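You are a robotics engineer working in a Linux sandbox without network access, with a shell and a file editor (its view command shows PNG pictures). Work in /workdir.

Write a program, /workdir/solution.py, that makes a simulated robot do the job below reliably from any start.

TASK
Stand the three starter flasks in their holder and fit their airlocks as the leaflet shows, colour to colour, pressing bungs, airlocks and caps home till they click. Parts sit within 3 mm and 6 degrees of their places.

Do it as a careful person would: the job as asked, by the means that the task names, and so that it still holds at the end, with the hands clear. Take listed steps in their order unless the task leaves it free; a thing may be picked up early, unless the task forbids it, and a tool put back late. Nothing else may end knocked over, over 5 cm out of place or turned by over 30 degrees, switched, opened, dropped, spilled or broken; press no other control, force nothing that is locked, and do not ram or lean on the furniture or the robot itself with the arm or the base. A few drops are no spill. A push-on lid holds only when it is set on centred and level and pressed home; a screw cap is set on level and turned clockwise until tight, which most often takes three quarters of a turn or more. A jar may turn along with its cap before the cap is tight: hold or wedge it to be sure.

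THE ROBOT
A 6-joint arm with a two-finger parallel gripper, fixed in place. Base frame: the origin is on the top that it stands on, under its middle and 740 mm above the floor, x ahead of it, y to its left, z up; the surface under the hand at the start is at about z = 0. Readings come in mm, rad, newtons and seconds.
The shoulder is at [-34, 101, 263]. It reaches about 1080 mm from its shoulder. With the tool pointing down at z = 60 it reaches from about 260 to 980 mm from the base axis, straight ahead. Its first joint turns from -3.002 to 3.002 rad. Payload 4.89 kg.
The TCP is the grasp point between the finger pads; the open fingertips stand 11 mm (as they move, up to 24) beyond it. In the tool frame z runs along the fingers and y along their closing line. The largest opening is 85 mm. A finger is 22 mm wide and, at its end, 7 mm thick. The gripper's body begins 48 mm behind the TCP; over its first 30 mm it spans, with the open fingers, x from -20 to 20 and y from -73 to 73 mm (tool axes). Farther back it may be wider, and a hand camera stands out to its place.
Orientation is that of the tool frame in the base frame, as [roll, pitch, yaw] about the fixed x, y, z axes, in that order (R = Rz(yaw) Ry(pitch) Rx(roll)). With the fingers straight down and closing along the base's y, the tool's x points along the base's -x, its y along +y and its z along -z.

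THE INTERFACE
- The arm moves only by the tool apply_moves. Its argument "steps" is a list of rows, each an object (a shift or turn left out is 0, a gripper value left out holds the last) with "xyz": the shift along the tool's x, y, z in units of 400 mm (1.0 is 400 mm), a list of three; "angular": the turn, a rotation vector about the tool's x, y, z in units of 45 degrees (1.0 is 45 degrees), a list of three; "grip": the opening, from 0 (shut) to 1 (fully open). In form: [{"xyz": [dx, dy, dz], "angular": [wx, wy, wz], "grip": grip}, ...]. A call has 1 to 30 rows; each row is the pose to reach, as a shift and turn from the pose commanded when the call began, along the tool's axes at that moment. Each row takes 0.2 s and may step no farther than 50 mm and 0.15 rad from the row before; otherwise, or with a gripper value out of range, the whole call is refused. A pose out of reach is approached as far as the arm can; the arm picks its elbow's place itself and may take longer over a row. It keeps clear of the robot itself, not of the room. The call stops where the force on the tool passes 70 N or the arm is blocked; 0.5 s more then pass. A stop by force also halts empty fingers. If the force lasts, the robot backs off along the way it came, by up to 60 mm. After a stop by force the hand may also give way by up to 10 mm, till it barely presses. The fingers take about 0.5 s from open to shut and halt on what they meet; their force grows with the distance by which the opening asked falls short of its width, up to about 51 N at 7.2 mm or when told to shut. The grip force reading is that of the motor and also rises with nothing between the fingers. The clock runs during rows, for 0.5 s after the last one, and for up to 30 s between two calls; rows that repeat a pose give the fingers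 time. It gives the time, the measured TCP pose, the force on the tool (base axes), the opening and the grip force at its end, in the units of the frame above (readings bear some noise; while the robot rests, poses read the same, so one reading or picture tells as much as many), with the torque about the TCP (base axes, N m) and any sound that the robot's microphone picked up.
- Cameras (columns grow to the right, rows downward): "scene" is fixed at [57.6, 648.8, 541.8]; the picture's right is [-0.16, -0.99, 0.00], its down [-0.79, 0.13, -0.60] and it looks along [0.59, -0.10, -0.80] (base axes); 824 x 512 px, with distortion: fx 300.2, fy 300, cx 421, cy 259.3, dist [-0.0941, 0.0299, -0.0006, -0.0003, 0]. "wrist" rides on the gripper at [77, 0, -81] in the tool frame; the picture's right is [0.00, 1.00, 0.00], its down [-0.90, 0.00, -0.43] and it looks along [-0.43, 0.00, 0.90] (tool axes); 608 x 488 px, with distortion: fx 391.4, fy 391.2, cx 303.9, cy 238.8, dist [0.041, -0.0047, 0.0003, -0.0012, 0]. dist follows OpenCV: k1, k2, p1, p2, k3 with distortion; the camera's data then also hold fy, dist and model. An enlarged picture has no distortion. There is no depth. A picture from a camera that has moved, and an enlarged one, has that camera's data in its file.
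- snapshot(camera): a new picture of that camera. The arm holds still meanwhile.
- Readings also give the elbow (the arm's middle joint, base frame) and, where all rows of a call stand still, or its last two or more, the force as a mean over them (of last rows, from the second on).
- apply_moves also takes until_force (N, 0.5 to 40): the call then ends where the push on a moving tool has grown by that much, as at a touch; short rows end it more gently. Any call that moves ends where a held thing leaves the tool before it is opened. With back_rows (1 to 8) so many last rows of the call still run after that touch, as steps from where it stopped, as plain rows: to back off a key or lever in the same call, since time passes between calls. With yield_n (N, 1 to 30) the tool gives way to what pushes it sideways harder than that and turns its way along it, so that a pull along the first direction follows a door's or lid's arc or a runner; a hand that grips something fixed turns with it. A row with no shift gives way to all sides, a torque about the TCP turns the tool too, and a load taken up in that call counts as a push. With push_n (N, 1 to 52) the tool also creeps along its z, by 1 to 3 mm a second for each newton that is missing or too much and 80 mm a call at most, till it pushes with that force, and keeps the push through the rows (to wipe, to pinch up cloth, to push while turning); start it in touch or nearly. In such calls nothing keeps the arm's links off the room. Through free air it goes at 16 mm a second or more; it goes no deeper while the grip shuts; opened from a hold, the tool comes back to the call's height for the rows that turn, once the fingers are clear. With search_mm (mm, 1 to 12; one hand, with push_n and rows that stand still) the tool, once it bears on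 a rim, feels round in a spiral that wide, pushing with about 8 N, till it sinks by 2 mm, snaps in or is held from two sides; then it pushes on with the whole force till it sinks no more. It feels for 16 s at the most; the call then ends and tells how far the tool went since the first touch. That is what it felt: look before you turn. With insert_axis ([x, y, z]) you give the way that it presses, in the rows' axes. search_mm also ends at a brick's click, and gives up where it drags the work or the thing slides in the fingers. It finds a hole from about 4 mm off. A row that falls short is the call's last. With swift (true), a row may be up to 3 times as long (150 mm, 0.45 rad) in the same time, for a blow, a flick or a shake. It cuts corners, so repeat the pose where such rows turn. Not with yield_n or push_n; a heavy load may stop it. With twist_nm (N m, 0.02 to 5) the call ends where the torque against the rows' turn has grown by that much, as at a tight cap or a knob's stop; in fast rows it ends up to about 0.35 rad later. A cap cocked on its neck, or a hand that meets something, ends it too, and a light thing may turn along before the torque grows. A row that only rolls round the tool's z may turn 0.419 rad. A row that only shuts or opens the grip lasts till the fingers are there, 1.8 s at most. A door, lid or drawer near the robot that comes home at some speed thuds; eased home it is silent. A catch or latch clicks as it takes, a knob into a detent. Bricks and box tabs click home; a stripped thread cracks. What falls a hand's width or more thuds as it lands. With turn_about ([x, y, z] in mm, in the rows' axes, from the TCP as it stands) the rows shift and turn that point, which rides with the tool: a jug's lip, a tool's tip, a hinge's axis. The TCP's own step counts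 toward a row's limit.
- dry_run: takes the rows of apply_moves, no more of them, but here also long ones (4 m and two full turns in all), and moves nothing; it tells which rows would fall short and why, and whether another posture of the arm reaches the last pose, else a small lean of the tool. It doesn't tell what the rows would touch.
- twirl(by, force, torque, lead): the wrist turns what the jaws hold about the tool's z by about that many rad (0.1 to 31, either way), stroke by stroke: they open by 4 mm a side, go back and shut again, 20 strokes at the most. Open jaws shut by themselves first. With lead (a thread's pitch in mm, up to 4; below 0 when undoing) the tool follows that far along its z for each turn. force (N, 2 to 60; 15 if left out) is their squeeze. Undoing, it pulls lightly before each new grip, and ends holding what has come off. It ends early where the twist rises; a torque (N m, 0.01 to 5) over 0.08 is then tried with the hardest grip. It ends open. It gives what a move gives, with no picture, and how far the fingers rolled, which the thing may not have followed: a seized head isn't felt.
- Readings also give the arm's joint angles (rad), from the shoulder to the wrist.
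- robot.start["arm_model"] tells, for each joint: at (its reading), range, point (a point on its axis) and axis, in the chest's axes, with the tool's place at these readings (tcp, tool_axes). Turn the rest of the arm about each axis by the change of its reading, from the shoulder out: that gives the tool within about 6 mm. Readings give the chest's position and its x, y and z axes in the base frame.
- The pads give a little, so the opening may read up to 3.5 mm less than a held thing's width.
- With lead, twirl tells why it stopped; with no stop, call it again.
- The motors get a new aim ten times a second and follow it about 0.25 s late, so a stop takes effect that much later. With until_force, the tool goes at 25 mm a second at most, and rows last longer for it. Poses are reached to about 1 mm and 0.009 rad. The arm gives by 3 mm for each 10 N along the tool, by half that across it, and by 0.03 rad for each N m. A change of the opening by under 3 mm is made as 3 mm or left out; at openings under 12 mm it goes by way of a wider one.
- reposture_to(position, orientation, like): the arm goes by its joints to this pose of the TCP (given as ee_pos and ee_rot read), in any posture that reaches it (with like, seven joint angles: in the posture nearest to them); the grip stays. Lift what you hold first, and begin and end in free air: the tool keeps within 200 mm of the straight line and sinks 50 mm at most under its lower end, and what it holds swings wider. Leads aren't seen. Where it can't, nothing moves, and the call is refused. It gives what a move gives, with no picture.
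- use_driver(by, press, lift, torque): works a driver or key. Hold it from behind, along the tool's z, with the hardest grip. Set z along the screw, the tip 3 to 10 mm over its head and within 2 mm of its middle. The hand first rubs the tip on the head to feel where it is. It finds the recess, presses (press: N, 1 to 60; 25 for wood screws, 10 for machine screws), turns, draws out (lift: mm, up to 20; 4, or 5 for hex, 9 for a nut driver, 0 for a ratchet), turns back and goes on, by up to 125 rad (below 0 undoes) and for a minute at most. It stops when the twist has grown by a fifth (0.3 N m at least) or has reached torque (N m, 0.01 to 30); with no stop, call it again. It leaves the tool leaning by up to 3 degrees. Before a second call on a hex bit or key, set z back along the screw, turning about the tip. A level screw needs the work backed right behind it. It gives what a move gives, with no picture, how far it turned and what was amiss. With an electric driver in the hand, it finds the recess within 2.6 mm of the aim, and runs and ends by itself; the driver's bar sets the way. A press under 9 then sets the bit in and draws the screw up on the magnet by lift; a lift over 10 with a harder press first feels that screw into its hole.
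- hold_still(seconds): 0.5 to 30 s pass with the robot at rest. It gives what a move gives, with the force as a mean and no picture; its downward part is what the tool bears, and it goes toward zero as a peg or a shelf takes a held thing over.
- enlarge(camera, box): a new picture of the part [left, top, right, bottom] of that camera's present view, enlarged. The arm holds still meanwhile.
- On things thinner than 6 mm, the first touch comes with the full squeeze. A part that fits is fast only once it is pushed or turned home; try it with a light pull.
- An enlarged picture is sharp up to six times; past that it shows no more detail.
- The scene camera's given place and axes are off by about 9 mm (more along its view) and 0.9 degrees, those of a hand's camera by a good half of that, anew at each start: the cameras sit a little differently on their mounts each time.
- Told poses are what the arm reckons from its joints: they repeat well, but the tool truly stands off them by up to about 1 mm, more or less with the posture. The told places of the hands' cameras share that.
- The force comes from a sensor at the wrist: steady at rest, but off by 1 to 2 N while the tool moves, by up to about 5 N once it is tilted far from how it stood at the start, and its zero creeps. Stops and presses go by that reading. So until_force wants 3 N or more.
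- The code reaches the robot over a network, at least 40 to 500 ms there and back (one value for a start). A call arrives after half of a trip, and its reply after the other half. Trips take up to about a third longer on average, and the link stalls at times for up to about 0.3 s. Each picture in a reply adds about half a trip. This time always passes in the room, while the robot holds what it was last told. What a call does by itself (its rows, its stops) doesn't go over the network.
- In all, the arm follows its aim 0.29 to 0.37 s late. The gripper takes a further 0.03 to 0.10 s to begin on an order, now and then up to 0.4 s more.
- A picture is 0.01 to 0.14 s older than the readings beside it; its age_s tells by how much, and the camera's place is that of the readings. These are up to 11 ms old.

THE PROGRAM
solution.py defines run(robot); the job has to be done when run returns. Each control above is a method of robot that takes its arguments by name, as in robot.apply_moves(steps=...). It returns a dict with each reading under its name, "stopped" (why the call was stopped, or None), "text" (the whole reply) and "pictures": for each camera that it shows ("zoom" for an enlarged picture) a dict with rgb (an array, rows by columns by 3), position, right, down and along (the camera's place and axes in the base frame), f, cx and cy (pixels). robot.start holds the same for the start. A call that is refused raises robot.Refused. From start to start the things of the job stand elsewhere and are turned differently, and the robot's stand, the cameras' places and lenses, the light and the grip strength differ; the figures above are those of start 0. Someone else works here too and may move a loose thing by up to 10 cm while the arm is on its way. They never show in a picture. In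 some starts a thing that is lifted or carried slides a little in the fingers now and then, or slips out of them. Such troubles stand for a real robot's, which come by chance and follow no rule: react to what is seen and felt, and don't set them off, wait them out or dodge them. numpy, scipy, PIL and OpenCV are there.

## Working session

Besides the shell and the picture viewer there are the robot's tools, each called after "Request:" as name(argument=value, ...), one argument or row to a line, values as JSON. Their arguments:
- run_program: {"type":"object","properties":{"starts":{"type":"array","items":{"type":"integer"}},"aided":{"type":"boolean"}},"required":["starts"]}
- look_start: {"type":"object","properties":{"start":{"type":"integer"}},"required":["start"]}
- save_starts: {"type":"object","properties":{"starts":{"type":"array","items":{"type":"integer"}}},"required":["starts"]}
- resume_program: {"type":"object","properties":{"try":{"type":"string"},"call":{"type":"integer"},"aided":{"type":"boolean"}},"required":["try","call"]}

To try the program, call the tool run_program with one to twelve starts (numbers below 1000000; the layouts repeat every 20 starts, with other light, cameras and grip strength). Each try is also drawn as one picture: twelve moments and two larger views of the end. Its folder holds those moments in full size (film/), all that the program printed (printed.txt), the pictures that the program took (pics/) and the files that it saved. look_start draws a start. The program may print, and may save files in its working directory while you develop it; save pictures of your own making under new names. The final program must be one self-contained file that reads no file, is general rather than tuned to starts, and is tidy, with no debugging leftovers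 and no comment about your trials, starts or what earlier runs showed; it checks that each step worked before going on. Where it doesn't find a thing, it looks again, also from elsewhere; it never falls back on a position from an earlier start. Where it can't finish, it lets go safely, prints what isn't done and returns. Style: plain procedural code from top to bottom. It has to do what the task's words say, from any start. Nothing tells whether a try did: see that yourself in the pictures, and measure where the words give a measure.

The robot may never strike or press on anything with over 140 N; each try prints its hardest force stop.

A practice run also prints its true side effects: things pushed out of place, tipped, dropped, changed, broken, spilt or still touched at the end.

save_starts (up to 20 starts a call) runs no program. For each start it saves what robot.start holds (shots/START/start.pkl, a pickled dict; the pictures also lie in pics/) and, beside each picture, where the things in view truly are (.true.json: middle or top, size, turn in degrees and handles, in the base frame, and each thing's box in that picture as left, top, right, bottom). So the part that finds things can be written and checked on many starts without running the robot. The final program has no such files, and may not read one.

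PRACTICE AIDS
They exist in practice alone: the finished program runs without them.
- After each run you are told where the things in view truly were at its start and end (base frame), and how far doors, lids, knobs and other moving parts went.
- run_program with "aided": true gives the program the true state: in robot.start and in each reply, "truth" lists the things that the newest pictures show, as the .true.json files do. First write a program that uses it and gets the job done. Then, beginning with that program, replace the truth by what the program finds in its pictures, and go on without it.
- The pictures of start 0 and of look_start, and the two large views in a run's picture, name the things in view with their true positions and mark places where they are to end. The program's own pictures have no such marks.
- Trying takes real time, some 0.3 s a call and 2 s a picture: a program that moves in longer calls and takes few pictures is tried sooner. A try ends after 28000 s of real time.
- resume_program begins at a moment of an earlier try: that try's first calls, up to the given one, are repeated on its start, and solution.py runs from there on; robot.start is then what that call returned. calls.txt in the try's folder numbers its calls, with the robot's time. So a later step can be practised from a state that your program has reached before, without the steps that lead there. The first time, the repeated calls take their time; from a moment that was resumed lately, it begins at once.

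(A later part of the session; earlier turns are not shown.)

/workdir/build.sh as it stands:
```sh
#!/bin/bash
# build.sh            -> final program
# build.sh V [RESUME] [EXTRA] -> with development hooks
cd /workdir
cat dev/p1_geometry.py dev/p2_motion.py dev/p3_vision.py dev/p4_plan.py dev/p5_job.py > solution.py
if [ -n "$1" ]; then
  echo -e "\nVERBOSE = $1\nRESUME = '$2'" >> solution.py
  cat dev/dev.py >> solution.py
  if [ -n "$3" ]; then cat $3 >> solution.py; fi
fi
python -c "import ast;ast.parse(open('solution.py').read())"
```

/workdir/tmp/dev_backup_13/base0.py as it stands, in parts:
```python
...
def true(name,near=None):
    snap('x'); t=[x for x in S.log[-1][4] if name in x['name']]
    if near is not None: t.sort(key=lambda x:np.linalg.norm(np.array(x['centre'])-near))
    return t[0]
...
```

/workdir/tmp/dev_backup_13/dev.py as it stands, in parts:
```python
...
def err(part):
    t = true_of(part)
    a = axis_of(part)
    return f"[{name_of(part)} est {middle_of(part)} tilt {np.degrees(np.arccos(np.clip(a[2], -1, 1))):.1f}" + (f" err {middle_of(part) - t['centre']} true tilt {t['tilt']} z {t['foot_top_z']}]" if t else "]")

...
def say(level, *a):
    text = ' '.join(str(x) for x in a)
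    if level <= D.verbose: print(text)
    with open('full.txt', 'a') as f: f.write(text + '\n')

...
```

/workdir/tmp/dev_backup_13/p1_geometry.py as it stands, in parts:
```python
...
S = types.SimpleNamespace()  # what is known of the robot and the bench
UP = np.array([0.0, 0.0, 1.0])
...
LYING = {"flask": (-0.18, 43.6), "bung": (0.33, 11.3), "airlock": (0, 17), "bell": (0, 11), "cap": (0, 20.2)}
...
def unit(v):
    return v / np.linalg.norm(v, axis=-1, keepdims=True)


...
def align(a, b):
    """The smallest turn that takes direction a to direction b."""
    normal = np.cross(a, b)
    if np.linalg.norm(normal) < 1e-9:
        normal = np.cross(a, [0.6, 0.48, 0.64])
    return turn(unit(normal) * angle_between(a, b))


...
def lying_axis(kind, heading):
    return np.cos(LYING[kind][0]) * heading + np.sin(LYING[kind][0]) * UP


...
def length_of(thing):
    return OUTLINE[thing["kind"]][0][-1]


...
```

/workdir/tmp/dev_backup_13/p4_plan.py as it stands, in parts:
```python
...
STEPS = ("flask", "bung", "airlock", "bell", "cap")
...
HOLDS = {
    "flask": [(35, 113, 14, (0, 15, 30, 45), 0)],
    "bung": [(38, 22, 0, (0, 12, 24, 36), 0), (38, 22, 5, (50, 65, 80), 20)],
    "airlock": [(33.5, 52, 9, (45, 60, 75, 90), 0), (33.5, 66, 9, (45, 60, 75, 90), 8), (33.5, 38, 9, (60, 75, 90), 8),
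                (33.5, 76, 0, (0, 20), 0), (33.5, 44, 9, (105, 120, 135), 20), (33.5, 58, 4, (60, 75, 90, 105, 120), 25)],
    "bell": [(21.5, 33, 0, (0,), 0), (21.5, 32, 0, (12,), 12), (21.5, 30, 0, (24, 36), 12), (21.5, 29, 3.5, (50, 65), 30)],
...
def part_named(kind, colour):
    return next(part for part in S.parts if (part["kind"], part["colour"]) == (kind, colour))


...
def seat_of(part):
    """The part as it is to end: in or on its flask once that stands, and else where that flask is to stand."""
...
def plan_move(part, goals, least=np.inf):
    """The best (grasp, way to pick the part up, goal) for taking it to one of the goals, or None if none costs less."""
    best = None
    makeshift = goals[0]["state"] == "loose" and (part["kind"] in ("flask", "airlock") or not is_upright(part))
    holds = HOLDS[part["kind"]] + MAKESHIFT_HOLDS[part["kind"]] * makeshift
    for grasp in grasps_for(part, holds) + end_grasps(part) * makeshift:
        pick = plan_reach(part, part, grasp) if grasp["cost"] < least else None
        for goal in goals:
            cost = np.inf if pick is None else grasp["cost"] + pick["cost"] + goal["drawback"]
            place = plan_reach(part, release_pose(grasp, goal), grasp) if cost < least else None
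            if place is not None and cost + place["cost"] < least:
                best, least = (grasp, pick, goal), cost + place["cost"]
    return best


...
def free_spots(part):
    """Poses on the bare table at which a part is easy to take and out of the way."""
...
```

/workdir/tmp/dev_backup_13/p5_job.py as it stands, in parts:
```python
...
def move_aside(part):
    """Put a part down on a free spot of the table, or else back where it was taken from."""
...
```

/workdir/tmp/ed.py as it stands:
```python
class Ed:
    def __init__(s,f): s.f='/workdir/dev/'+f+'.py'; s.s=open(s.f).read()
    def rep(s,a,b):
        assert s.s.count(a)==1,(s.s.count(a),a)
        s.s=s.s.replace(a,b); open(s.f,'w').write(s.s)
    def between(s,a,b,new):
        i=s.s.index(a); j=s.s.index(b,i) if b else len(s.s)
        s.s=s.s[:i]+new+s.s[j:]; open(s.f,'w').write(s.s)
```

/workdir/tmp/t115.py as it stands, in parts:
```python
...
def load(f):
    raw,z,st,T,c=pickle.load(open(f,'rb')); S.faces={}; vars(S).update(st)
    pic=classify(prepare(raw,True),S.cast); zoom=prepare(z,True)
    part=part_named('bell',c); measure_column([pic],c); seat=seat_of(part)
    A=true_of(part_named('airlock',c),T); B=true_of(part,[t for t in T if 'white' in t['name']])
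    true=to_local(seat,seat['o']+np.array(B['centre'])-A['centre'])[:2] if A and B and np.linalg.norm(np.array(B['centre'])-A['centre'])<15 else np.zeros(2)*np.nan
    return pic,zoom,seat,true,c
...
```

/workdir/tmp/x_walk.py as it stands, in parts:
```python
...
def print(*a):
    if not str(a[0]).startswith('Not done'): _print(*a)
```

View /workdir/runs/116_start2041/film.png

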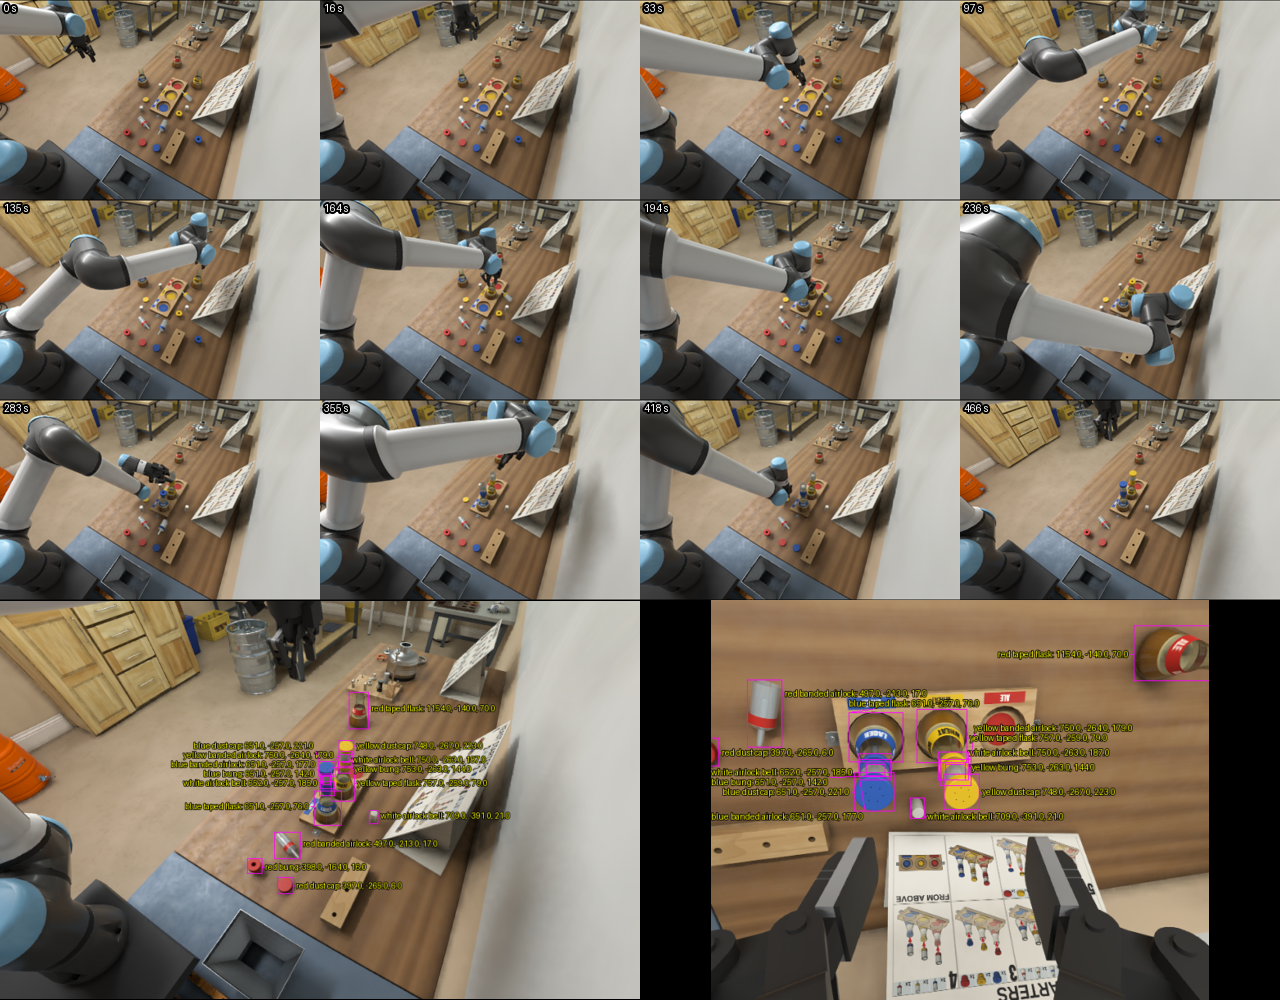

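```bash
cd /workdir; cat > tmp/t200.py <<'E'
exec(open('/workdir/tmp/lib.py').read())
st=pickle.load(open('runs/117_start2041/log/c0020.pkl','rb')); S.faces={}; vars(S).update(st)
f=part_named('flask','red')
for x in (1093,1110,1130,1145,1154,1165,1180,1195):
    f['o']=np.array([x,-140.,0])
    t=time.time()
    a=plan_move(f,[seat_of(f)]); b=plan_move(f,free_spots(f))
    d=lambda p: None if p is None else (round(np.degrees(np.arctan2(-p[0]['R'][0,2],-p[0]['R'][2,2]))),p[0]['lowest'],round(p[0]['cost']),round(p[1]['cost']))
    print(x,d(a),d(b),round(time.time()-t,1))
E
python tmp/t200.py; ls runs/116_start2041/pics | head -40
```

```text
1093 (-45, 113, 12, 9) (45, 113, 12, 9) 1.3
1110 (45, 113, 12, 11) (45, 113, 12, 11) 1.4
1130 None (60, 113, 26, 10) 1.2
1145 None None 0.0
1154 None None 0.0
1165 None None 0.0
1180 None None 0.0
1195 None None 0.0
000_scene.json
000_scene.png
000_wrist.json
000_wrist.png
002_scene.json
002_scene.png
005_wrist.json
005_wrist.png
008_wrist.json
008_wrist.png
010_wrist.json
010_wrist.png
013_wrist.json
013_wrist.png
015_wrist.json
015_wrist.png
018_wrist.json
018_wrist.png
020_wrist.json
020_wrist.png
022_wrist.json
022_wrist.png
025_wrist.json
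025_wrist.png
028_wrist.json
028_wrist.png
030_wrist.json
030_wrist.png
033_wrist.json
033_wrist.png
036_wrist.json
036_wrist.png
038_wrist.json
038_wrist.png
041_wrist.json
041_wrist.png
043_wrist.json
043_wrist.png
046_wrist.json
046_wrist.png
```

```bash
cd /workdir; cat > tmp/t201.py <<'E'
import json,glob,numpy as np,pickle,re
for s in range(3000,3020):
    T={}
    for f in glob.glob(f'shots/{s}/**/*.true.json',recursive=True):
        d=json.load(open(f))
        d=d if isinstance(d,list) else d.get('things',d.get('truth'))
        for t in d:
            c=t.get('centre') or t.get('middle')
            if c and any(k in t['name'] for k in ('flask','bung','airlock','cap')): T[(t['name'],tuple(c))]=np.hypot(c[0]-60,c[1])
    far=sorted(T.items(),key=lambda kv:-kv[1])[:3]
    print(s,[(k[0].replace(' taped','').replace(' banded','').replace('white airlock ',''),round(v)) for k,v in far])
E
python tmp/t201.py; grep -h "moved 99" runs/1[01]*/full.txt runs/09*/full.txt | wc -l;  ls -d runs/1[01]*/full.txt runs/09*/full.txt | wc -l
```

```text
3000 [('red bung', 918), ('yellow bung', 877), ('blue dust cap', 861)]
3001 [('red flask', 1044), ('yellow flask', 961), ('yellow airlock', 823)]
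3002 []
3003 [('red airlock', 884), ('blue dust cap', 880), ('yellow bung', 829)]
3004 [('red flask', 995), ('blue flask', 962), ('yellow flask', 865)]
3005 [('blue bung', 931), ('blue airlock', 883), ('bell', 868)]
3006 [('blue dust cap', 884), ('bell', 883), ('red bung', 811)]
3007 [('yellow bung', 981), ('yellow airlock', 921), ('blue bung', 887)]
3008 [('yellow bung', 988), ('yellow dust cap', 896), ('red airlock', 886)]
3009 [('blue flask', 1069), ('yellow flask', 984), ('blue airlock', 960)]
3010 [('red airlock', 977), ('blue dust cap', 924), ('yellow dust cap', 897)]
3011 [('blue bung', 964), ('bell', 931), ('red airlock', 880)]
3012 [('bell', 851), ('red bung', 781), ('bell', 778)]
3013 [('yellow bung', 867), ('bell', 847), ('bell', 810)]
3014 [('red bung', 934), ('blue bung', 920), ('yellow dust cap', 878)]
3015 [('bell', 965), ('yellow bung', 953), ('blue dust cap', 921)]
3016 [('blue bung', 1006), ('bell', 918), ('bell', 883)]
3017 [('bell', 939), ('blue dust cap', 934), ('red bung', 882)]
3018 [('red bung', 877), ('bell', 864), ('blue dust cap', 851)]
3019 [('red airlock', 955), ('blue bung', 927), ('red bung', 910)]
66
100
```

```bash
cd /workdir; cat > tmp/t202.py <<'E'
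exec(open('/workdir/tmp/lib.py').read())
st=pickle.load(open('runs/117_start2041/log/c0020.pkl','rb')); S.faces={}; vars(S).update(st)
fl=part_named('flask','red'); fl['o']=np.array([500,-450.,0])
d=unit(np.array([1094,-140.,0]))
for kind in STEPS:
    p=part_named(kind,'red'); old=dict(p)
    for mode in ('up','radial','inward','across'):
        if kind=='airlock' and mode=='up' or kind=='flask' and mode!='up': continue
        last=None
        for r in range(1000,1140,6):
            c=np.array([60,0,0])+r*d
            if mode=='up': p.update(o=c,R=np.eye(3))
            else:
                h={'radial':d,'inward':-d,'across':np.cross(UP,d)}[mode]
                a=lying_axis(kind,h); p.update(o=c+LYING[kind][1]*UP-length_of(p)/2*h,R=align(UP,a),flat=True)
            if plan_move(p,free_spots(p)) is None: break
            last=r
        print(kind,mode,last)
    p.update(old)
E
python tmp/t202.py; grep -H -B1 -A2 "moved 99" runs/113*/full.txt runs/11[0-2]*/full.txt | grep "moved 99" | cut -c1-170 | head -40
```

```text
flask up 1090
bung up 1072
bung radial 1048
bung inward 1084
bung across 1060
airlock radial 1054
airlock inward 1096
airlock across 1072
bell up 1072
bell radial 1066
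bell inward 1042
bell across 1060
cap up 1066
cap radial 1072
cap inward 1066
cap across 1072
runs/113_start1209/full.txt:  look 248: moved 99 [blue cap est [ 475.4 -222.5    6. ] tilt 0.0 err [-0.6  0.5 -0. ] true tilt 0 z [0.0, 12.0]]
runs/113_start1209/full.txt:  look 373: moved 99 [blue cap est [ 475.  -222.4    6. ] tilt 0.0 err [-1.   0.6 -0. ] true tilt 0 z [0.0, 12.0]]
runs/113_start1209/full.txt:  look 381: moved 99 [blue cap est [ 475.4 -222.4    6. ] tilt 0.0 err [-0.6  0.6 -0. ] true tilt 0 z [0.0, 12.0]]
runs/113_start1209/full.txt:  look 389: moved 99 [blue cap est [ 475.1 -222.7    6. ] tilt 0.0 err [-0.9  0.3 -0. ] true tilt 0 z [0.0, 12.0]]
runs/113_start1209/full.txt:  look 397: moved 99 [blue cap est [ 475.1 -222.6    6. ] tilt 0.0 err [-0.9  0.4 -0. ] true tilt 0 z [0.0, 12.0]]
runs/113_start1209/full.txt:  look 405: moved 99 [blue cap est [ 475.2 -222.7    6. ] tilt 0.0 err [-0.8  0.3 -0. ] true tilt 0 z [0.0, 12.0]]
runs/113_start1209/full.txt:  look 413: moved 99 [blue cap est [ 475.  -222.2    6. ] tilt 0.0 err [-1.   0.8 -0. ] true tilt 0 z [0.0, 12.0]]
runs/113_start3014/full.txt:  look 33: moved 99 [red airlock est [378.9 424.1  17. ] tilt 90.0 err [-0.1  1.1 -0. ] true tilt 90 z [-5.0, 40.0]]
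runs/113_start3014/full.txt:  look 73: moved 99 [red flask est [223.2 231.1  70. ] tilt 0.0 err [0.2 0.1 0. ] true tilt 0 z [0.0, 140.0]]
runs/113_start3014/full.txt:  look 154: moved 99 [blue airlock est [379.6 165.9  17. ] tilt 90.0 err [ 0.6 -0.1  0. ] true tilt 90 z [-2.0, 37.0]]
runs/113_start3014/full.txt:  look 277: moved 99 [blue cap est [375.2 812.1   6. ] tilt 0.0 err [ 0.2  0.1 -0. ] true tilt 0 z [0.0, 12.0]]
runs/113_start52/full.txt:  look 140: moved 99 [blue airlock est [ 286.3 -677.4   17. ] tilt 90.0 err [ 0.3 -0.4 -0. ] true tilt 90 z [-5.0, 40.0]]
runs/113_start52/full.txt:  look 142: moved 99 [blue airlock est [ 257.8 -660.5   17. ] tilt 90.0 err [-0.2  0.5 -0. ] true tilt 90 z [-5.0, 40.0]]
runs/113_start59/full.txt:  look 87: moved 99 [red flask est [175.9 234.4  70. ] tilt 0.0 err [-0.1 -0.6 -0. ] true tilt 0 z [0.0, 140.0]]
runs/113_start94/full.txt:  look 33: moved 99 [red airlock est [306.2 510.5  17. ] tilt 90.0 err [-0.8  0.5  0. ] true tilt 90 z [-5.0, 39.0]]
runs/111_start1152/full.txt:  look 22: moved 99 [blue flask est [  48.3 -276.2   70. ] tilt 0.0 err [ 5.3 -0.2 -0. ] true tilt 0 z [0.0, 140.0]]
runs/111_start1152/full.txt:  look 24: moved 99 [blue flask est [  42.1 -276.6   70. ] tilt 0.0 err [-0.9 -0.6 -0. ] true tilt 0 z [0.0, 140.0]]
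runs/111_start1154/full.txt:  look 73: moved 99 [red flask est [283.  372.9  70. ] tilt 0.0 err [0.  0.9 0. ] true tilt 0 z [0.0, 140.0]]
runs/111_start1154/full.txt:  look 156: moved 99 [blue airlock est [374.9 175.   17. ] tilt 90.0 err [0.9 1.  0. ] true tilt 90 z [-6.0, 40.0]]
runs/111_start1154/full.txt:  look 322: moved 99 [blue cap est [374.7 812.    6. ] tilt 0.0 err [-0.3  0.  -0. ] true tilt 0 z [0.0, 12.0]]
runs/111_start1209/full.txt:  look 226: moved 99 [blue bung est [550.2 -53.6  16.5] tilt 71.1 err [-1.8 -0.6  0.5] true tilt 0 z [0.0, 32.0]]
runs/111_start1209/full.txt:  look 517: moved 99 [bell est [ 747.1 -204.1   21. ] tilt 0.0 err [  87.1 -126.1   -0. ] true tilt 0 z [0.0, 42.0]]
runs/111_start1209/full.txt:  look 525: moved 99 [bell est [ 916.3 -200.7   21. ] tilt 0.0 err [ -49.7   54.3 -164. ] true tilt 0 z [164.0, 206.0]]
runs/111_start1209/full.txt:  look 533: moved 99 [bell est [ 798.7 -197.6   21. ] tilt 0.0 err [ 138.7 -119.6   -0. ] true tilt 0 z [0.0, 42.0]]
runs/111_start1209/full.txt:  look 554: moved 99 [bell est [ 799.1 -197.6   21. ] tilt 0.0 err [ 139.1 -119.6    0. ] true tilt 0 z [0.0, 42.0]]
runs/111_start1209/full.txt:  look 562: moved 99 [bell est [ 916.5 -200.9   21. ] tilt 0.0 err [ -49.5   54.1 -164. ] true tilt 0 z [164.0, 206.0]]
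runs/111_start1209/full.txt:  look 570: moved 99 [bell est [ 748.5 -203.6   21. ] tilt 0.0 err [  88.5 -125.6   -0. ] true tilt 0 z [0.0, 42.0]]
runs/111_start1269/full.txt:  look 135: moved 99 [red airlock est [ 517.  -605.1   17. ] tilt 90.0 err [-2.  -1.1  0. ] true tilt 90 z [-4.0, 39.0]]
runs/111_start1269/full.txt:  look 137: moved 99 [red airlock est [ 555.6 -634.3   17. ] tilt 90.0 err [ 0.6 -1.3  0. ] true tilt 90 z [-4.0, 38.0]]
```

```bash
cd /workdir; python - <<'E'
import sys; sys.path.insert(0,'/workdir/tmp')
from ed import Ed
e=Ed('p4_plan')
e.rep('''# Further ways, only to draw a part out of a corner or to turn it over.
MAKESHIFT_HOLDS = {
    "flask": [(35, 113, 7, (45, 53, 60), 10), (35, 101, 9, (75, 90, 105, 120), 30), (59, 60, 9, (75, 90, 105), 70)],
''','''# Further ways, only to draw a part out of a corner or in from the edge of the arm's reach, or to turn it over.
MAKESHIFT_HOLDS = {
    "flask": [(35, 113, 7, (45, 53, 60), 10), (35, 101, 9, (75, 90, 105, 120), 30), (59, 60, 9, (75, 90, 105), 70),
              (35, 116, -5, (60,), 90), (35, 116, -11, (60,), 120), (35, 116, -17, (60,), 150)],
''')
E
git diff 2>/dev/null | head -0; sed -i 's/for x in (1093,1110,1130,1145,1154,1165,1180,1195)/for x in (1130,1140,1145,1150,1154,1158,1162,1166)/' tmp/t200.py; python tmp/t200.py; sed -n 18,30p runs/116_start2041/calls.txt >/dev/null; ./build.sh 1
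```

```text
1130 None (60, 113, 26, 10) 0.7
1140 None (60, 113, 26, 34) 0.5
1145 None (60, 116, 106, 25) 0.7
1150 None (60, 116, 106, 42) 0.8
1154 None (60, 116, 136, 37) 0.7
1158 None (60, 116, 166, 33) 0.6
1162 None (60, 116, 166, 49) 0.3
1166 None None 0.0
```

Request:
resume_program(
  try="116_start2041",
  call=24,
  aided=true,
)

```text
start 2041: the program ran to its end; ended at 690 s after 361 calls; force stops 0; side effects: none; picture: runs/118_start2041/film.png
truly, at the start (base frame, mm): red taped flask middle [1093.0, -148.0, 70.0], turned -129.0 degrees; white airlock bell middle [798.0, -151.0, 21.0], turned -102.0 degrees; yellow taped flask middle [945.0, -374.0, 70.0], turned -95.0 degrees; white airlock bell middle [573.0, -144.0, 21.0], turned -166.0 degrees; blue taped flask middle [771.0, -21.0, 70.0], turned 78.0 degrees; white airlock bell middle [709.0, -391.0, 21.0], turned 94.0 degrees; red bung middle [398.0, -164.0, 16.0], turned -30.0 degrees; red banded airlock middle [497.0, -213.0, 17.0], turned 162.0 degrees; red dust cap middle [397.0, -265.0, 6.0], turned 17.0 degrees; yellow bung middle [648.0, -366.0, 16.0], turned -7.0 degrees; yellow banded airlock middle [805.0, -349.0, 22.0], turned -48.0 degrees; yellow dust cap middle [654.0, -120.0, 6.0], turned 107.0 degrees; blue bung middle [547.0, -526.0, 16.0], turned -122.0 degrees; blue banded airlock middle [521.0, -318.0, 17.0], turned 95.0 degrees; blue dust cap middle [407.0, -347.0, 6.0], turned 23.0 degrees
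truly, at the end (base frame, mm): red taped flask middle [867.0, -257.0, 76.0], turned 116.0 degrees; white airlock bell middle [653.0, -258.0, 185.0], turned -101.0 degrees; yellow taped flask middle [757.0, -259.0, 78.0], turned 149.0 degrees; white airlock bell middle [749.0, -266.0, 187.0], turned -163.0 degrees; blue taped flask middle [652.0, -257.0, 76.0], turned 60.0 degrees; white airlock bell middle [868.0, -257.0, 185.0], turned 117.0 degrees; red bung middle [867.0, -257.0, 142.0], turned -15.0 degrees; red banded airlock middle [867.0, -257.0, 177.0], turned 106.0 degrees; red dust cap middle [867.0, -257.0, 221.0], turned 46.0 degrees; yellow bung middle [753.0, -263.0, 144.0], turned 2.0 degrees; yellow banded airlock middle [751.0, -265.0, 179.0], turned 97.0 degrees; yellow dust cap middle [749.0, -267.0, 223.0], turned 100.0 degrees; blue bung middle [652.0, -257.0, 142.0], turned -100.0 degrees; blue banded airlock middle [652.0, -257.0, 177.0], turned 136.0 degrees; blue dust cap middle [652.0, -257.0, 221.0], turned 45.0 degrees
4.0]]
== fit yellow airlock yellow call 173 t 415.3 cpu 80
  done clicked [yellow airlock est [ 750.9 -262.6  178.3] tilt 4.6 err [-0.1  2.4 -0.7] true tilt 4 z [131.0, 228.0]]
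== fit blue airlock blue call 191 t 448.4 cpu 84
  done clicked [blue airlock est [ 651.4 -255.6  176. ] tilt 0.3 err [-0.6  1.4 -1. ] true tilt 0 z [130.0, 224.0]]
== fit bell red call 209 t 480.5 cpu 87
  hung 5 calls, tilt mrad 3.1 off [-0.1 -0.5  0.3]
  OFFSET red 229 [ 0.4 -0.6  0. ] 0.7 true [ 0. -0.  0.]
  done NO CLICK [bell est [ 868.2 -256.9  184.1] tilt 0.1 err [ 0.2  0.1 -0.9] true tilt 0 z [164.0, 206.0]]
== fit bell yellow call 229 t 510.4 cpu 89
  hung 6 calls, tilt mrad 4.4 off [0.2 0.2 0.4]
  OFFSET yellow 250 [-2.4 -2.  -0.2] 3.1 true [-1.6 -1.5  0. ]
  WALK yellow from [-3.1  0. ] moved [ 0.3 -0.3] finger y at 166 F [-0.7 -0.3  1.7]
  OFFSET yellow 263 [-2.  -2.  -0.2] 2.8 true [-1.6 -1.5  0. ]
  WALK yellow from [-2.8 -0. ] moved [1.3 0.4] finger y at 166 F [-1.3  0.3  2. ]
  OFFSET yellow 275 [-1.4 -0.8 -0.1] 1.6 true [-1.6 -0.5  0. ]
  done NO CLICK [bell est [ 750.3 -265.2  186.3] tilt 4.7 err [ 1.3  0.8 -0.7] true tilt 4 z [165.0, 209.0]]
== fit bell blue call 275 t 572.0 cpu 92
  hung 8 calls, tilt mrad 1.3 off [-0.3 -0.2 -0.1]
  OFFSET blue 298 [ 0.8 -0.6  0. ] 1.0 true [ 1. -1.  0.]
  done NO CLICK [bell est [ 652.5 -257.2  184.1] tilt 0.1 err [-0.5  0.8 -0.9] true tilt 0 z [164.0, 206.0]]
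== fit red cap red call 298 t 602.7 cpu 94
  done clicked [red cap est [ 868.  -256.7  220.2] tilt 0.2 err [ 1.   0.3 -0.8] true tilt 0 z [215.0, 227.0]]
== fit yellow cap yellow call 316 t 628.2 cpu 95
  done clicked [yellow cap est [ 749.4 -267.1  222.4] tilt 4.5 err [ 0.4 -0.1 -0.6] true tilt 4 z [215.0, 231.0]]
== fit blue cap blue call 333 t 650.8 cpu 97
  done clicked [blue cap est [ 652.4 -257.2  220.1] tilt 0.1 err [ 0.4 -0.2 -0.9] true tilt 0 z [215.0, 227.0]]
  FLASK red 355 [-0.5 -0.6] 0.8 true [ 0.7 -0.6] [867.0, -257.0, 76.0] 0 bell [868.0, -257.0, 185.0]
  FLASK blue 359 [0.2 0.7] 0.7 true [0.8 0.1] [652.0, -257.0, 76.0] 0 bell [653.0, -258.0, 185.0]
END red tilt 0 [6.0, 146.0] centre in holder [ 1.8  0.4 76. ] est [ 0.2  0.9 75.3]
END yellow tilt 4 [5.0, 152.0] centre in holder [ 3.8  2.3 78. ] est [ 3.4  2.5 77.9]
END blue tilt 0 [6.0, 146.0] centre in holder [ 0.8  0.1 76. ] est [ 0.2  1.1 75.5]
cpu 99
All three flasks stand in the holder with their airlocks fitted.
The yellow flask leans by 4.5 degrees in its pocket; its middle is 4.6 mm off its place.
```

```bash
cd /workdir; grep -n "" runs/118_start2041/full.txt | grep -v "plan [byr][a-z]* [^f]\|plan bell" | sed -n 12,50p | cut -c1-220
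```

```text
12:  plan yellow flask: lean 15 lowest 113 cost 4+5 open 53 away [-16.7   6.9  67.6]
18:  plan: none for red flask
19:  plan: none for red flask
20:  plan red flask: lean 60 lowest 116 cost 136+38 open 53 away [-60.1   7.9  35. ]
21:== aside red flask red call 20 t 103.2 cpu 41
22:  plan red flask: lean 60 lowest 116 cost 136+38 open 53 away [-60.1   7.9  35. ]
23:    21 t136.8 n13  p [1067.5 -129.8  172.9] off [-0.6 -0.4  1. ] F [ 1.  -3.7 -0.1] T [0.2, 0.06, 0.4] w 53.2  
24:  look 22: moved 0 [red flask est [1151.8 -139.2   70. ] tilt 0.0 err [-2.2  0.8 -0. ] true tilt 0 z [0.0, 140.0]]
25:    23 t139.2 n2  p [1097.8 -132.9  154.8] off [ 0.3 -0.4 -0.6] F [ 1.4 -3.2 -1.2] T [0.14, -0.05, 0.35] w 53.2  
26:    24 t141.4 n2 {'until_force': 8} p [1126.1 -135.4  136.9] off [ 0.6 -0.  -0.6] F [ 1.3 -3.2 -0.8] T [0.14, 0.0, 0.34] w 53.2  
27:    25 t143.1 n1  p [1125.4 -135.8  137.1] off [-0.1 -0.4 -0.4] F [ 0.7 -3.6 -1.1] T [0.16, -0.04, 0.36] w 32.8  
28:    26 t144.5 n3  p [1125.3 -135.5  183.1] off [-0.2 -0.1 -0.4] F [ 1.  -3.5 -3.9] T [0.16, 0.05, 0.36] w 32.8 h [1151.2 -138.3   45.9]  
29:    27 t160.5 n26  p [578.    6.4 183.3] off [1.1 2.5 0.2] F [ 1.4  2.1 -2.1] T [0.02, 0.0, 0.08] w 32.8 h [561.8 -14.7  46.2]  
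30:  load 28: shift [-1.9 -0.5  1.1] turn [ 0.1 -0.1 -0.2] [red flask est [561.5 -14.6 116.2] tilt 0.2 err [1.5 1.4 0.2] true tilt 1 z [46.0, 187.0]]
31:    29 t162.9 n2  p [576.    4.2 164.8] off [0.1 3.  1.8] F [ 1.   1.1 -2.7] T [0.03, 0.02, 0.05] w 32.8 h [557.7 -17.9  28.7]  
32:    30 t165.1 n3 {'until_force': 4} p [576.1   3.7 137.5] off [0. 0. 0.] F [ 1.9  2.  -1.7] T [0.08, 0.01, 0.02] w 32.8 h [557.9 -18.5   1.4]  stopped in row 3: the force on the tool changed by as much a
33:    31 t166.2 n1  p [576.1   3.8 137.6] off [0.  0.1 0.1] F [1.8 2.  0.9] T [-0.02, 0.07, 0.03] w 52.8  
34:    32 t167.9 n5  p [612.8  51.7 172.7] off [-0.2 -0.1  0.3] F [1.4 1.  0.5] T [0.01, 0.06, -0.01] w 52.8  
35:  look 33: moved 0 [red flask est [559.7 -16.2  70. ] tilt 0.0 err [ 1.7  1.8 -0. ] true tilt 0 z [0.0, 140.0]]
36:  done [red flask est [559.7 -16.2  70. ] tilt 0.0 err [ 1.7  1.8 -0. ] true tilt 0 z [0.0, 140.0]]
37:  plan yellow flask: lean 15 lowest 113 cost 4+5 open 53 away [-16.7   6.9  67.6]
43:  plan red flask: lean -0 lowest 113 cost 0+6 open 53 away [-0.  0. 70.]
44:== fit red flask red call 33 t 167.9 cpu 57
45:  plan red flask: lean -0 lowest 113 cost 0+6 open 53 away [-0.  0. 70.]
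46:    34 t176.3 n10  p [560.1 -16.6 205.6] off [ 0.4 -0.4 -0.2] F [-0.2  0.7 -0.7] T [-0.09, -0.01, 0.02] w 52.8  
47:  look 35: moved 0 [red flask est [558.6 -18.   70. ] tilt 0.0 err [ 0.6  0.  -0. ] true tilt 0 z [0.0, 140.0]]
48:    36 t177.7 n2  p [557.6 -17.8 170.8] off [ 0.5 -0.2 -0.2] F [-0.1  0.9 -1.1] T [-0.12, 0.01, 0.01] w 52.8  
49:    37 t179.8 n2 {'until_force': 8} p [558.1 -18.6 135.9] off [ 0.  -0.8 -0.1] F [-0.3  0.3 -0.4] T [-0.03, -0.03, 0.03] w 52.8  
50:    38 t181.5 n1  p [558.4 -18.2 136.1] off [ 0.3 -0.4  0.1] F [-0.2  0.6 -0.5] T [-0.13, -0.06, 0.0] w 34.8  
51:    39 t182.9 n3  p [557.9 -17.8 181.9] off [-0.2 -0.  -0.1] F [ 0.1  0.5 -3.7] T [-0.06, 0.02, 0.01] w 34.8 h [558.  -17.   45.8]  
52:    40 t185.9 n11  p [ 868.7 -258.2  186.7] off [ 0.5  0.1 -1.4] F [-0.3  0.6 -3.7] T [-0.1, -0.03, 0.02] w 34.8 h [ 869.2 -258.    50.6]  
53:  load 41: shift [-1.6  0.3 -0.4] turn [-0.1 -0.   0. ] [red flask est [ 868.5 -258.6  120.4] tilt 0.1 err [0.5 0.4 0.4] true tilt 0 z [50.0, 191.0]]
54:    42 t187.5 n2  p [ 868.5 -258.   163.6] off [ 0.3  0.1 -1.1] F [-0.5  0.6 -3.3] T [-0.09, -0.05, 0.02] w 34.8 h [ 867.5 -258.7   27.9]  
55:    43 t188.8 n2 {'until_force': 8} p [ 869.7 -257.6  152.7] off [ 0.4  0.1 -1.1] F [ 0.5  0.2 -2.8] T [-0.03, 0.08, 0.01] w 34.8 h [ 868.7 -258.3   17. ]  
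56:    44 t189.7 n1  p [ 869.5 -257.6  157.9] off [ 0.3  0.2 -1. ] F [-0.2  0.9 -3.6] T [-0.12, -0.01, 0.02] w 34.8 h [ 868.1 -257.3   22.2]  
57:    45 t192.8 n12  p [ 869.6 -257.4  142.1] off [0.4 0.5 2.2] F [-1.7  2.3  3.6] T [-0.12, 0.11, 0.01] w 34.8 h [ 868.  -256.9    6.4]  
58:    46 t195.8 n11  p [ 869.6 -257.6  141.9] off [0.4 0.2 2. ] F [-2.5  3.2  3.3] T [-0.03, 0.11, 0.0] w 34.8 h [ 867.6 -257.1    6.2]  
59:  settled 46 height 0.17
60:    47 t196.7 n1  p [ 869.6 -257.8  142. ] off [ 0.  -0.2  0.1] F [-1.7  3.   0.5] T [0.0, 0.11, 0.02] w 34.8 h [ 867.4 -257.     6.3]  
```

```bash
cd /workdir; cat > tmp/x_pinch.py <<'E'
def experiment():
    f=part_named('flask','red')
    HOLDS['flask']=[]
    for past in (-17,-17,-20,-23):
        MAKESHIFT_HOLDS['flask']=[(35,116,past,(60,),0)]
        try:
            move_aside(f)
            say(0,'PAST',past,'ok',err(f))
        except Trouble as t:
            say(0,'PAST',past,t,S.width)
            break
E
sed -i 's/grasps_for(part, holds) + end/grasps_for(part, holds) + end/' dev/p4_plan.py; ./build.sh 0 /workdir/runs/117_start2041/log/c0020.pkl tmp/x_pinch.py
```

```text
(no output)
```

Request:
resume_program(
  try="117_start2041",
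  call=20,
  aided=true,
)

```text
start 2041: the program ran to its end; ended at 43 s after 6 calls; force stops 0; side effects: none; picture: runs/119_start2041/film.png
truly, at the start (base frame, mm): red taped flask middle [1093.0, -148.0, 70.0], turned -129.0 degrees; white airlock bell middle [798.0, -151.0, 21.0], turned -102.0 degrees; yellow taped flask middle [945.0, -374.0, 70.0], turned -95.0 degrees; white airlock bell middle [573.0, -144.0, 21.0], turned -166.0 degrees; blue taped flask middle [771.0, -21.0, 70.0], turned 78.0 degrees; white airlock bell middle [709.0, -391.0, 21.0], turned 94.0 degrees; red bung middle [398.0, -164.0, 16.0], turned -30.0 degrees; red banded airlock middle [497.0, -213.0, 17.0], turned 162.0 degrees; red dust cap middle [397.0, -265.0, 6.0], turned 17.0 degrees; yellow bung middle [648.0, -366.0, 16.0], turned -7.0 degrees; yellow banded airlock middle [805.0, -349.0, 22.0], turned -48.0 degrees; yellow dust cap middle [654.0, -120.0, 6.0], turned 107.0 degrees; blue bung middle [547.0, -526.0, 16.0], turned -122.0 degrees; blue banded airlock middle [521.0, -318.0, 17.0], turned 95.0 degrees; blue dust cap middle [407.0, -347.0, 6.0], turned 23.0 degrees
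truly, at the end (base frame, mm): red taped flask middle [1096.0, -149.0, 70.0], turned -123.0 degrees; white airlock bell middle [798.0, -151.0, 21.0], turned -102.0 degrees; yellow taped flask middle [945.0, -374.0, 70.0], turned -95.0 degrees; white airlock bell middle [573.0, -144.0, 21.0], turned -166.0 degrees; blue taped flask middle [771.0, -21.0, 70.0], turned 78.0 degrees; white airlock bell middle [709.0, -391.0, 21.0], turned 94.0 degrees; red bung middle [398.0, -164.0, 16.0], turned -30.0 degrees; red banded airlock middle [497.0, -213.0, 17.0], turned 162.0 degrees; red dust cap middle [397.0, -265.0, 6.0], turned 17.0 degrees; yellow bung middle [648.0, -366.0, 16.0], turned -7.0 degrees; yellow banded airlock middle [805.0, -349.0, 22.0], turned -48.0 degrees; yellow dust cap middle [654.0, -120.0, 6.0], turned 107.0 degrees; blue bung middle [547.0, -526.0, 16.0], turned -122.0 degrees; blue banded airlock middle [521.0, -318.0, 17.0], turned 95.0 degrees; blue dust cap middle [407.0, -347.0, 6.0], turned 23.0 degrees; long dip tube middle [1408.0, -194.0, 128.0], turned -180.0 degrees
PAST -17 the fingers did not take it 53.6
```

```bash
cd /workdir; cut -c1-200 runs/119_start2041/full.txt; python - <<'E'
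import sys; sys.path.insert(0,'/workdir/tmp')
from ed import Ed
e=Ed('p4_plan')
e.rep('''(35, 116, -5, (60,), 90), (35, 116, -11, (60,), 120), (35, 116, -17, (60,), 150)],''','''(35, 116, -5, (60,), 90), (35, 116, -11, (60,), 120)],''')
E
sed -i 's/for past in (-17,-17,-20,-23)/for past in (-11,-11,-5,-11,-13,-15)/' tmp/x_pinch.py;  ./build.sh 0 /workdir/runs/117_start2041/log/c0020.pkl tmp/x_pinch.py
```

```text
== aside red flask red call 20 t 32.4 cpu 1
  plan red flask: lean 60 lowest 116 cost 16+8 open 53 away [-60.6  -0.   35. ]
    21 t36.3 n8  p [1001.  -147.6  172.5] off [-0.3 -0.3  0.6] F [ 0.8 -3.4 -1.1] T [0.16, -0.07, 0.39] w 53.2  
  look 22: moved 0 [red flask est [1090.1 -147.6   70. ] tilt 0.0 err [-2.9  0.4  0. ] true tilt 0 z [0.0, 140.0]]
    23 t37.9 n2  p [1028.8 -147.5  155.7] off [-0.9 -0.1  0.5] F [ 1.2 -2.5 -0.2] T [0.11, 0.06, 0.28] w 53.2  
    24 t40.2 n2 {'until_force': 8} p [1058.7 -147.8  137.1] off [-0.8 -0.3  0.7] F [ 0.7 -3.5 -0.8] T [0.15, -0.04, 0.4] w 53.2  
    25 t41.3 n1  p [1058.6 -147.7  137.3] off [-0.9 -0.2  0.9] F [ 0.3 -3.4 -0.9] T [0.16, -0.04, 0.39] w 0.0  
    26 t42.6 n1  p [1058.4 -148.   136.5] off [-1.1 -0.5  0.1] F [ 1.  -2.8 -0.8] T [0.11, -0.03, 0.31] w 53.6  
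PAST -17 the fingers did not take it 53.6
```

Request:
resume_program(
  try="117_start2041",
  call=20,
  aided=true,
)

```text
start 2041: the program ran to its end; ended at 143 s after 78 calls; force stops 0; side effects: none; picture: runs/120_start2041/film.png
truly, at the start (base frame, mm): red taped flask middle [1093.0, -148.0, 70.0], turned -129.0 degrees; white airlock bell middle [798.0, -151.0, 21.0], turned -102.0 degrees; yellow taped flask middle [945.0, -374.0, 70.0], turned -95.0 degrees; white airlock bell middle [573.0, -144.0, 21.0], turned -166.0 degrees; blue taped flask middle [771.0, -21.0, 70.0], turned 78.0 degrees; white airlock bell middle [709.0, -391.0, 21.0], turned 94.0 degrees; red bung middle [398.0, -164.0, 16.0], turned -30.0 degrees; red banded airlock middle [497.0, -213.0, 17.0], turned 162.0 degrees; red dust cap middle [397.0, -265.0, 6.0], turned 17.0 degrees; yellow bung middle [648.0, -366.0, 16.0], turned -7.0 degrees; yellow banded airlock middle [805.0, -349.0, 22.0], turned -48.0 degrees; yellow dust cap middle [654.0, -120.0, 6.0], turned 107.0 degrees; blue bung middle [547.0, -526.0, 16.0], turned -122.0 degrees; blue banded airlock middle [521.0, -318.0, 17.0], turned 95.0 degrees; blue dust cap middle [407.0, -347.0, 6.0], turned 23.0 degrees
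truly, at the end (base frame, mm): red taped flask middle [559.0, -17.0, 70.0], turned -174.0 degrees; white airlock bell middle [798.0, -151.0, 21.0], turned -102.0 degrees; yellow taped flask middle [945.0, -374.0, 70.0], turned -95.0 degrees; white airlock bell middle [573.0, -144.0, 21.0], turned -166.0 degrees; blue taped flask middle [771.0, -21.0, 70.0], turned 78.0 degrees; white airlock bell middle [709.0, -391.0, 21.0], turned 94.0 degrees; red bung middle [398.0, -164.0, 16.0], turned -30.0 degrees; red banded airlock middle [497.0, -213.0, 17.0], turned 162.0 degrees; red dust cap middle [397.0, -265.0, 6.0], turned 17.0 degrees; yellow bung middle [648.0, -366.0, 16.0], turned -7.0 degrees; yellow banded airlock middle [805.0, -349.0, 22.0], turned -48.0 degrees; yellow dust cap middle [654.0, -120.0, 6.0], turned 107.0 degrees; blue bung middle [547.0, -526.0, 16.0], turned -122.0 degrees; blue banded airlock middle [521.0, -318.0, 17.0], turned 95.0 degrees; blue dust cap middle [407.0, -347.0, 6.0], turned 23.0 degrees
PAST -11 ok [red flask est [559.  -16.8  70. ] tilt 0.0 err [-1.   1.2 -0. ] true tilt 0 z [0.0, 140.0]]
PAST -11 ok [red flask est [559.1 -16.1  70. ] tilt 0.0 err [-0.9  0.9 -0. ] true tilt 0 z [0.0, 140.0]]
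PAST -5 ok [red flask est [558.8 -17.2  70. ] tilt 0.0 err [-0.2  1.8 -0. ] true tilt 0 z [0.0, 140.0]]
PAST -11 ok [red flask est [559. -17.  70.] tilt 0.0 err [ 0.  1. -0.] true tilt 0 z [0.0, 140.0]]
PAST -13 ok [red flask est [558.9 -17.8  70. ] tilt 0.0 err [-0.1  1.2 -0. ] true tilt 0 z [0.0, 140.0]]
PAST -15 ok [red flask est [559.1 -16.4  70. ] tilt 0.0 err [ 0.1  0.6 -0. ] true tilt 0 z [0.0, 140.0]]
```

```bash
cd /workdir; python - <<'E'
import json,glob,numpy as np
np.set_printoptions(precision=0,suppress=True)
for f in sorted(glob.glob('runs/116_start2034/pics/*.json')):
    n=f.split('/')[-1]
    if int(n[:3])>225:
        d=json.load(open(f)); print(n,np.array(d.get('position')),np.round(d.get('along') or d.get('looks_along'),2).tolist())
E
```

```text
232_wrist.json [211. 404. 340.] [-0.7, 0.29, -0.66]
243_wrist.json [275. 378. 313.] [-0.7, 0.29, -0.66]
245_wrist.json [236. 714. 208.] [0.26, 0.34, -0.9]
251_wrist.json [110. 580. 376.] [0.21, 0.37, -0.9]
272_wrist.json [105. 582. 398.] [0.22, 0.37, -0.9]
275_wrist.json [140. 636. 414.] [0.12, 0.11, -0.99]
276_zoom.json [140. 636. 414.] [0.12, 0.11, -0.99]
278_wrist.json [-65. 715. 163.] [0.6, -0.47, -0.65]
284_wrist.json [ 61. 632. 333.] [0.57, -0.58, -0.59]
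293_wrist.json [ 36. 655. 344.] [0.57, -0.58, -0.58]
295_wrist.json [130. 563. 415.] [0.13, -0.06, -0.99]
296_zoom.json [130. 563. 415.] [0.13, -0.06, -0.99]
306_wrist.json [130. 562. 415.] [-0.05, -0.01, -1.0]
307_zoom.json [130. 562. 415.] [-0.05, -0.01, -1.0]
319_wrist.json [129. 563. 415.] [-0.05, -0.01, -1.0]
320_zoom.json [129. 563. 415.] [-0.05, -0.01, -1.0]
322_wrist.json [ 51. 531. 221.] [-0.16, 0.16, -0.97]
329_wrist.json [178. 378. 392.] [-0.12, 0.21, -0.97]
331_wrist.json [175. 379. 385.] [-0.12, 0.21, -0.97]
337_wrist.json [173. 381. 386.] [-0.11, 0.2, -0.97]
343_wrist.json [174. 381. 385.] [-0.12, 0.2, -0.97]
349_wrist.json [332. 382. 191.] [-0.03, 0.24, -0.97]
355_wrist.json [330. 396. 215.] [-0.03, 0.24, -0.97]
357_wrist.json [335. 425. 301.] [-0.08, 0.14, -0.99]
359_wrist.json [354. 370. 206.] [-0.16, 0.4, -0.9]
365_wrist.json [198. 378. 376.] [-0.3, 0.3, -0.91]
380_wrist.json [200. 375. 399.] [-0.3, 0.3, -0.9]
382_wrist.json [156. 425. 414.] [-0.15, 0.08, -0.99]
383_zoom.json [157. 425. 414.] [-0.15, 0.08, -0.99]
385_wrist.json [432. 758. 173.] [-0.3, 0.3, -0.91]
391_wrist.json [210. 611. 365.] [-0.37, 0.21, -0.91]
403_wrist.json [210. 610. 389.] [-0.36, 0.21, -0.91]
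405_wrist.json [-70. 844. 175.] [-0.43, 0.06, -0.9]
411_wrist.json [193. 521. 370.] [-0.32, 0.16, -0.93]
417_wrist.json [192. 522. 397.] [-0.32, 0.17, -0.93]
420_wrist.json [188. 862. 157.] [-0.43, -0.43, -0.79]
426_wrist.json [222. 476. 350.] [-0.52, -0.3, -0.8]
437_wrist.json [236. 484. 372.] [-0.52, -0.3, -0.8]
439_wrist.json [292. 514. 294.] [-0.55, -0.32, -0.77]
441_wrist.json [292. 345. 294.] [-0.55, 0.32, -0.77]
443_wrist.json [290. 563. 294.] [-0.57, 0.26, -0.78]
446_wrist.json [ 83. 541. 320.] [0.11, 0.36, -0.93]
448_wrist.json [198. 447. 567.] [-0.22, 0.2, -0.95]
```

```bash
cd /workdir; python - <<'E'
import cv2,numpy as np
ims=[cv2.imread(f'runs/116_start2034/pics/{n}_wrist.png') for n in (322,329,331,337,343,349,355,357,365)]
ims=[cv2.resize(i,(500,400)) for i in ims]
cv2.imwrite('tmp/a.png',np.vstack([np.hstack(ims[i:i+3]) for i in (0,3,6)]))
E
```

```text
(no output)
```

View /workdir/tmp/a.png

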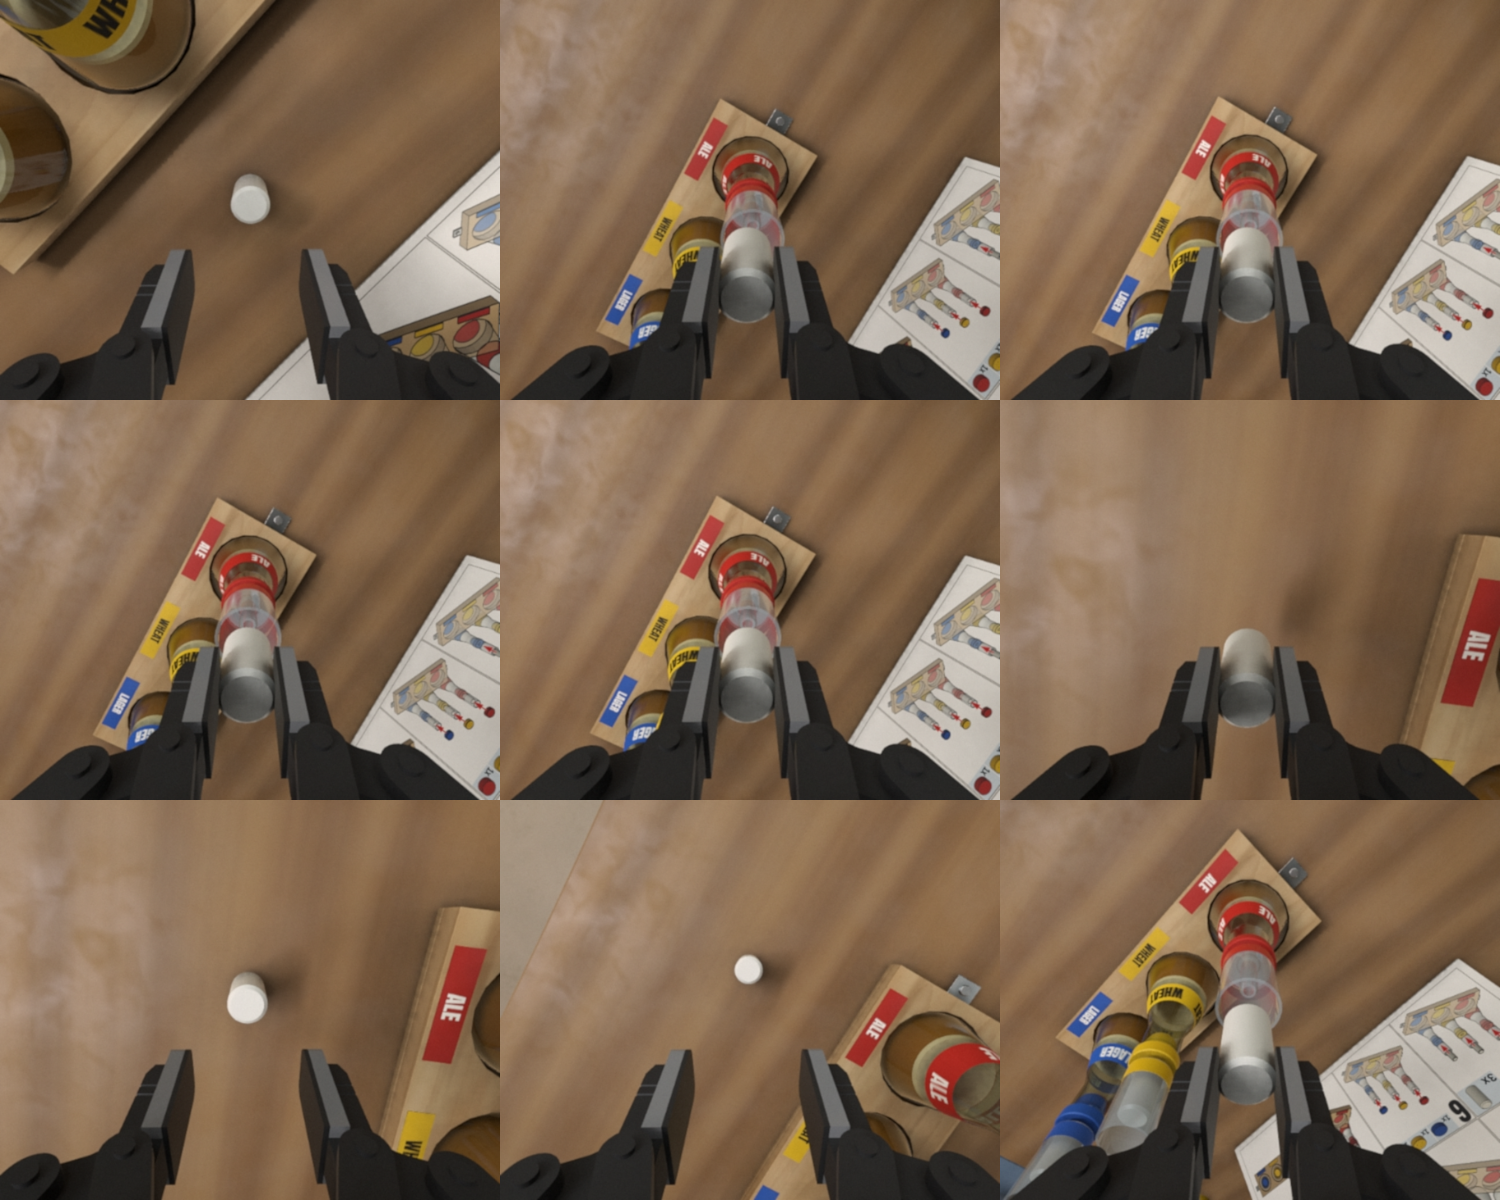

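```bash
cd /workdir; ./build.sh; cp solution.py tmp/final_121.py; rm -rf tmp/dev_backup_14; cp -r dev tmp/dev_backup_14; diff tmp/final_116.py solution.py
```

```text
1087c1087
< # Further ways, only to draw a part out of a corner or to turn it over.
---
> # Further ways, only to draw a part out of a corner or in from the edge of the arm's reach, or to turn it over.
1089c1089,1090
<     "flask": [(35, 113, 7, (45, 53, 60), 10), (35, 101, 9, (75, 90, 105, 120), 30), (59, 60, 9, (75, 90, 105), 70)],
---
>     "flask": [(35, 113, 7, (45, 53, 60), 10), (35, 101, 9, (75, 90, 105, 120), 30), (59, 60, 9, (75, 90, 105), 70),
>               (35, 116, -5, (60,), 90), (35, 116, -11, (60,), 120)],
```

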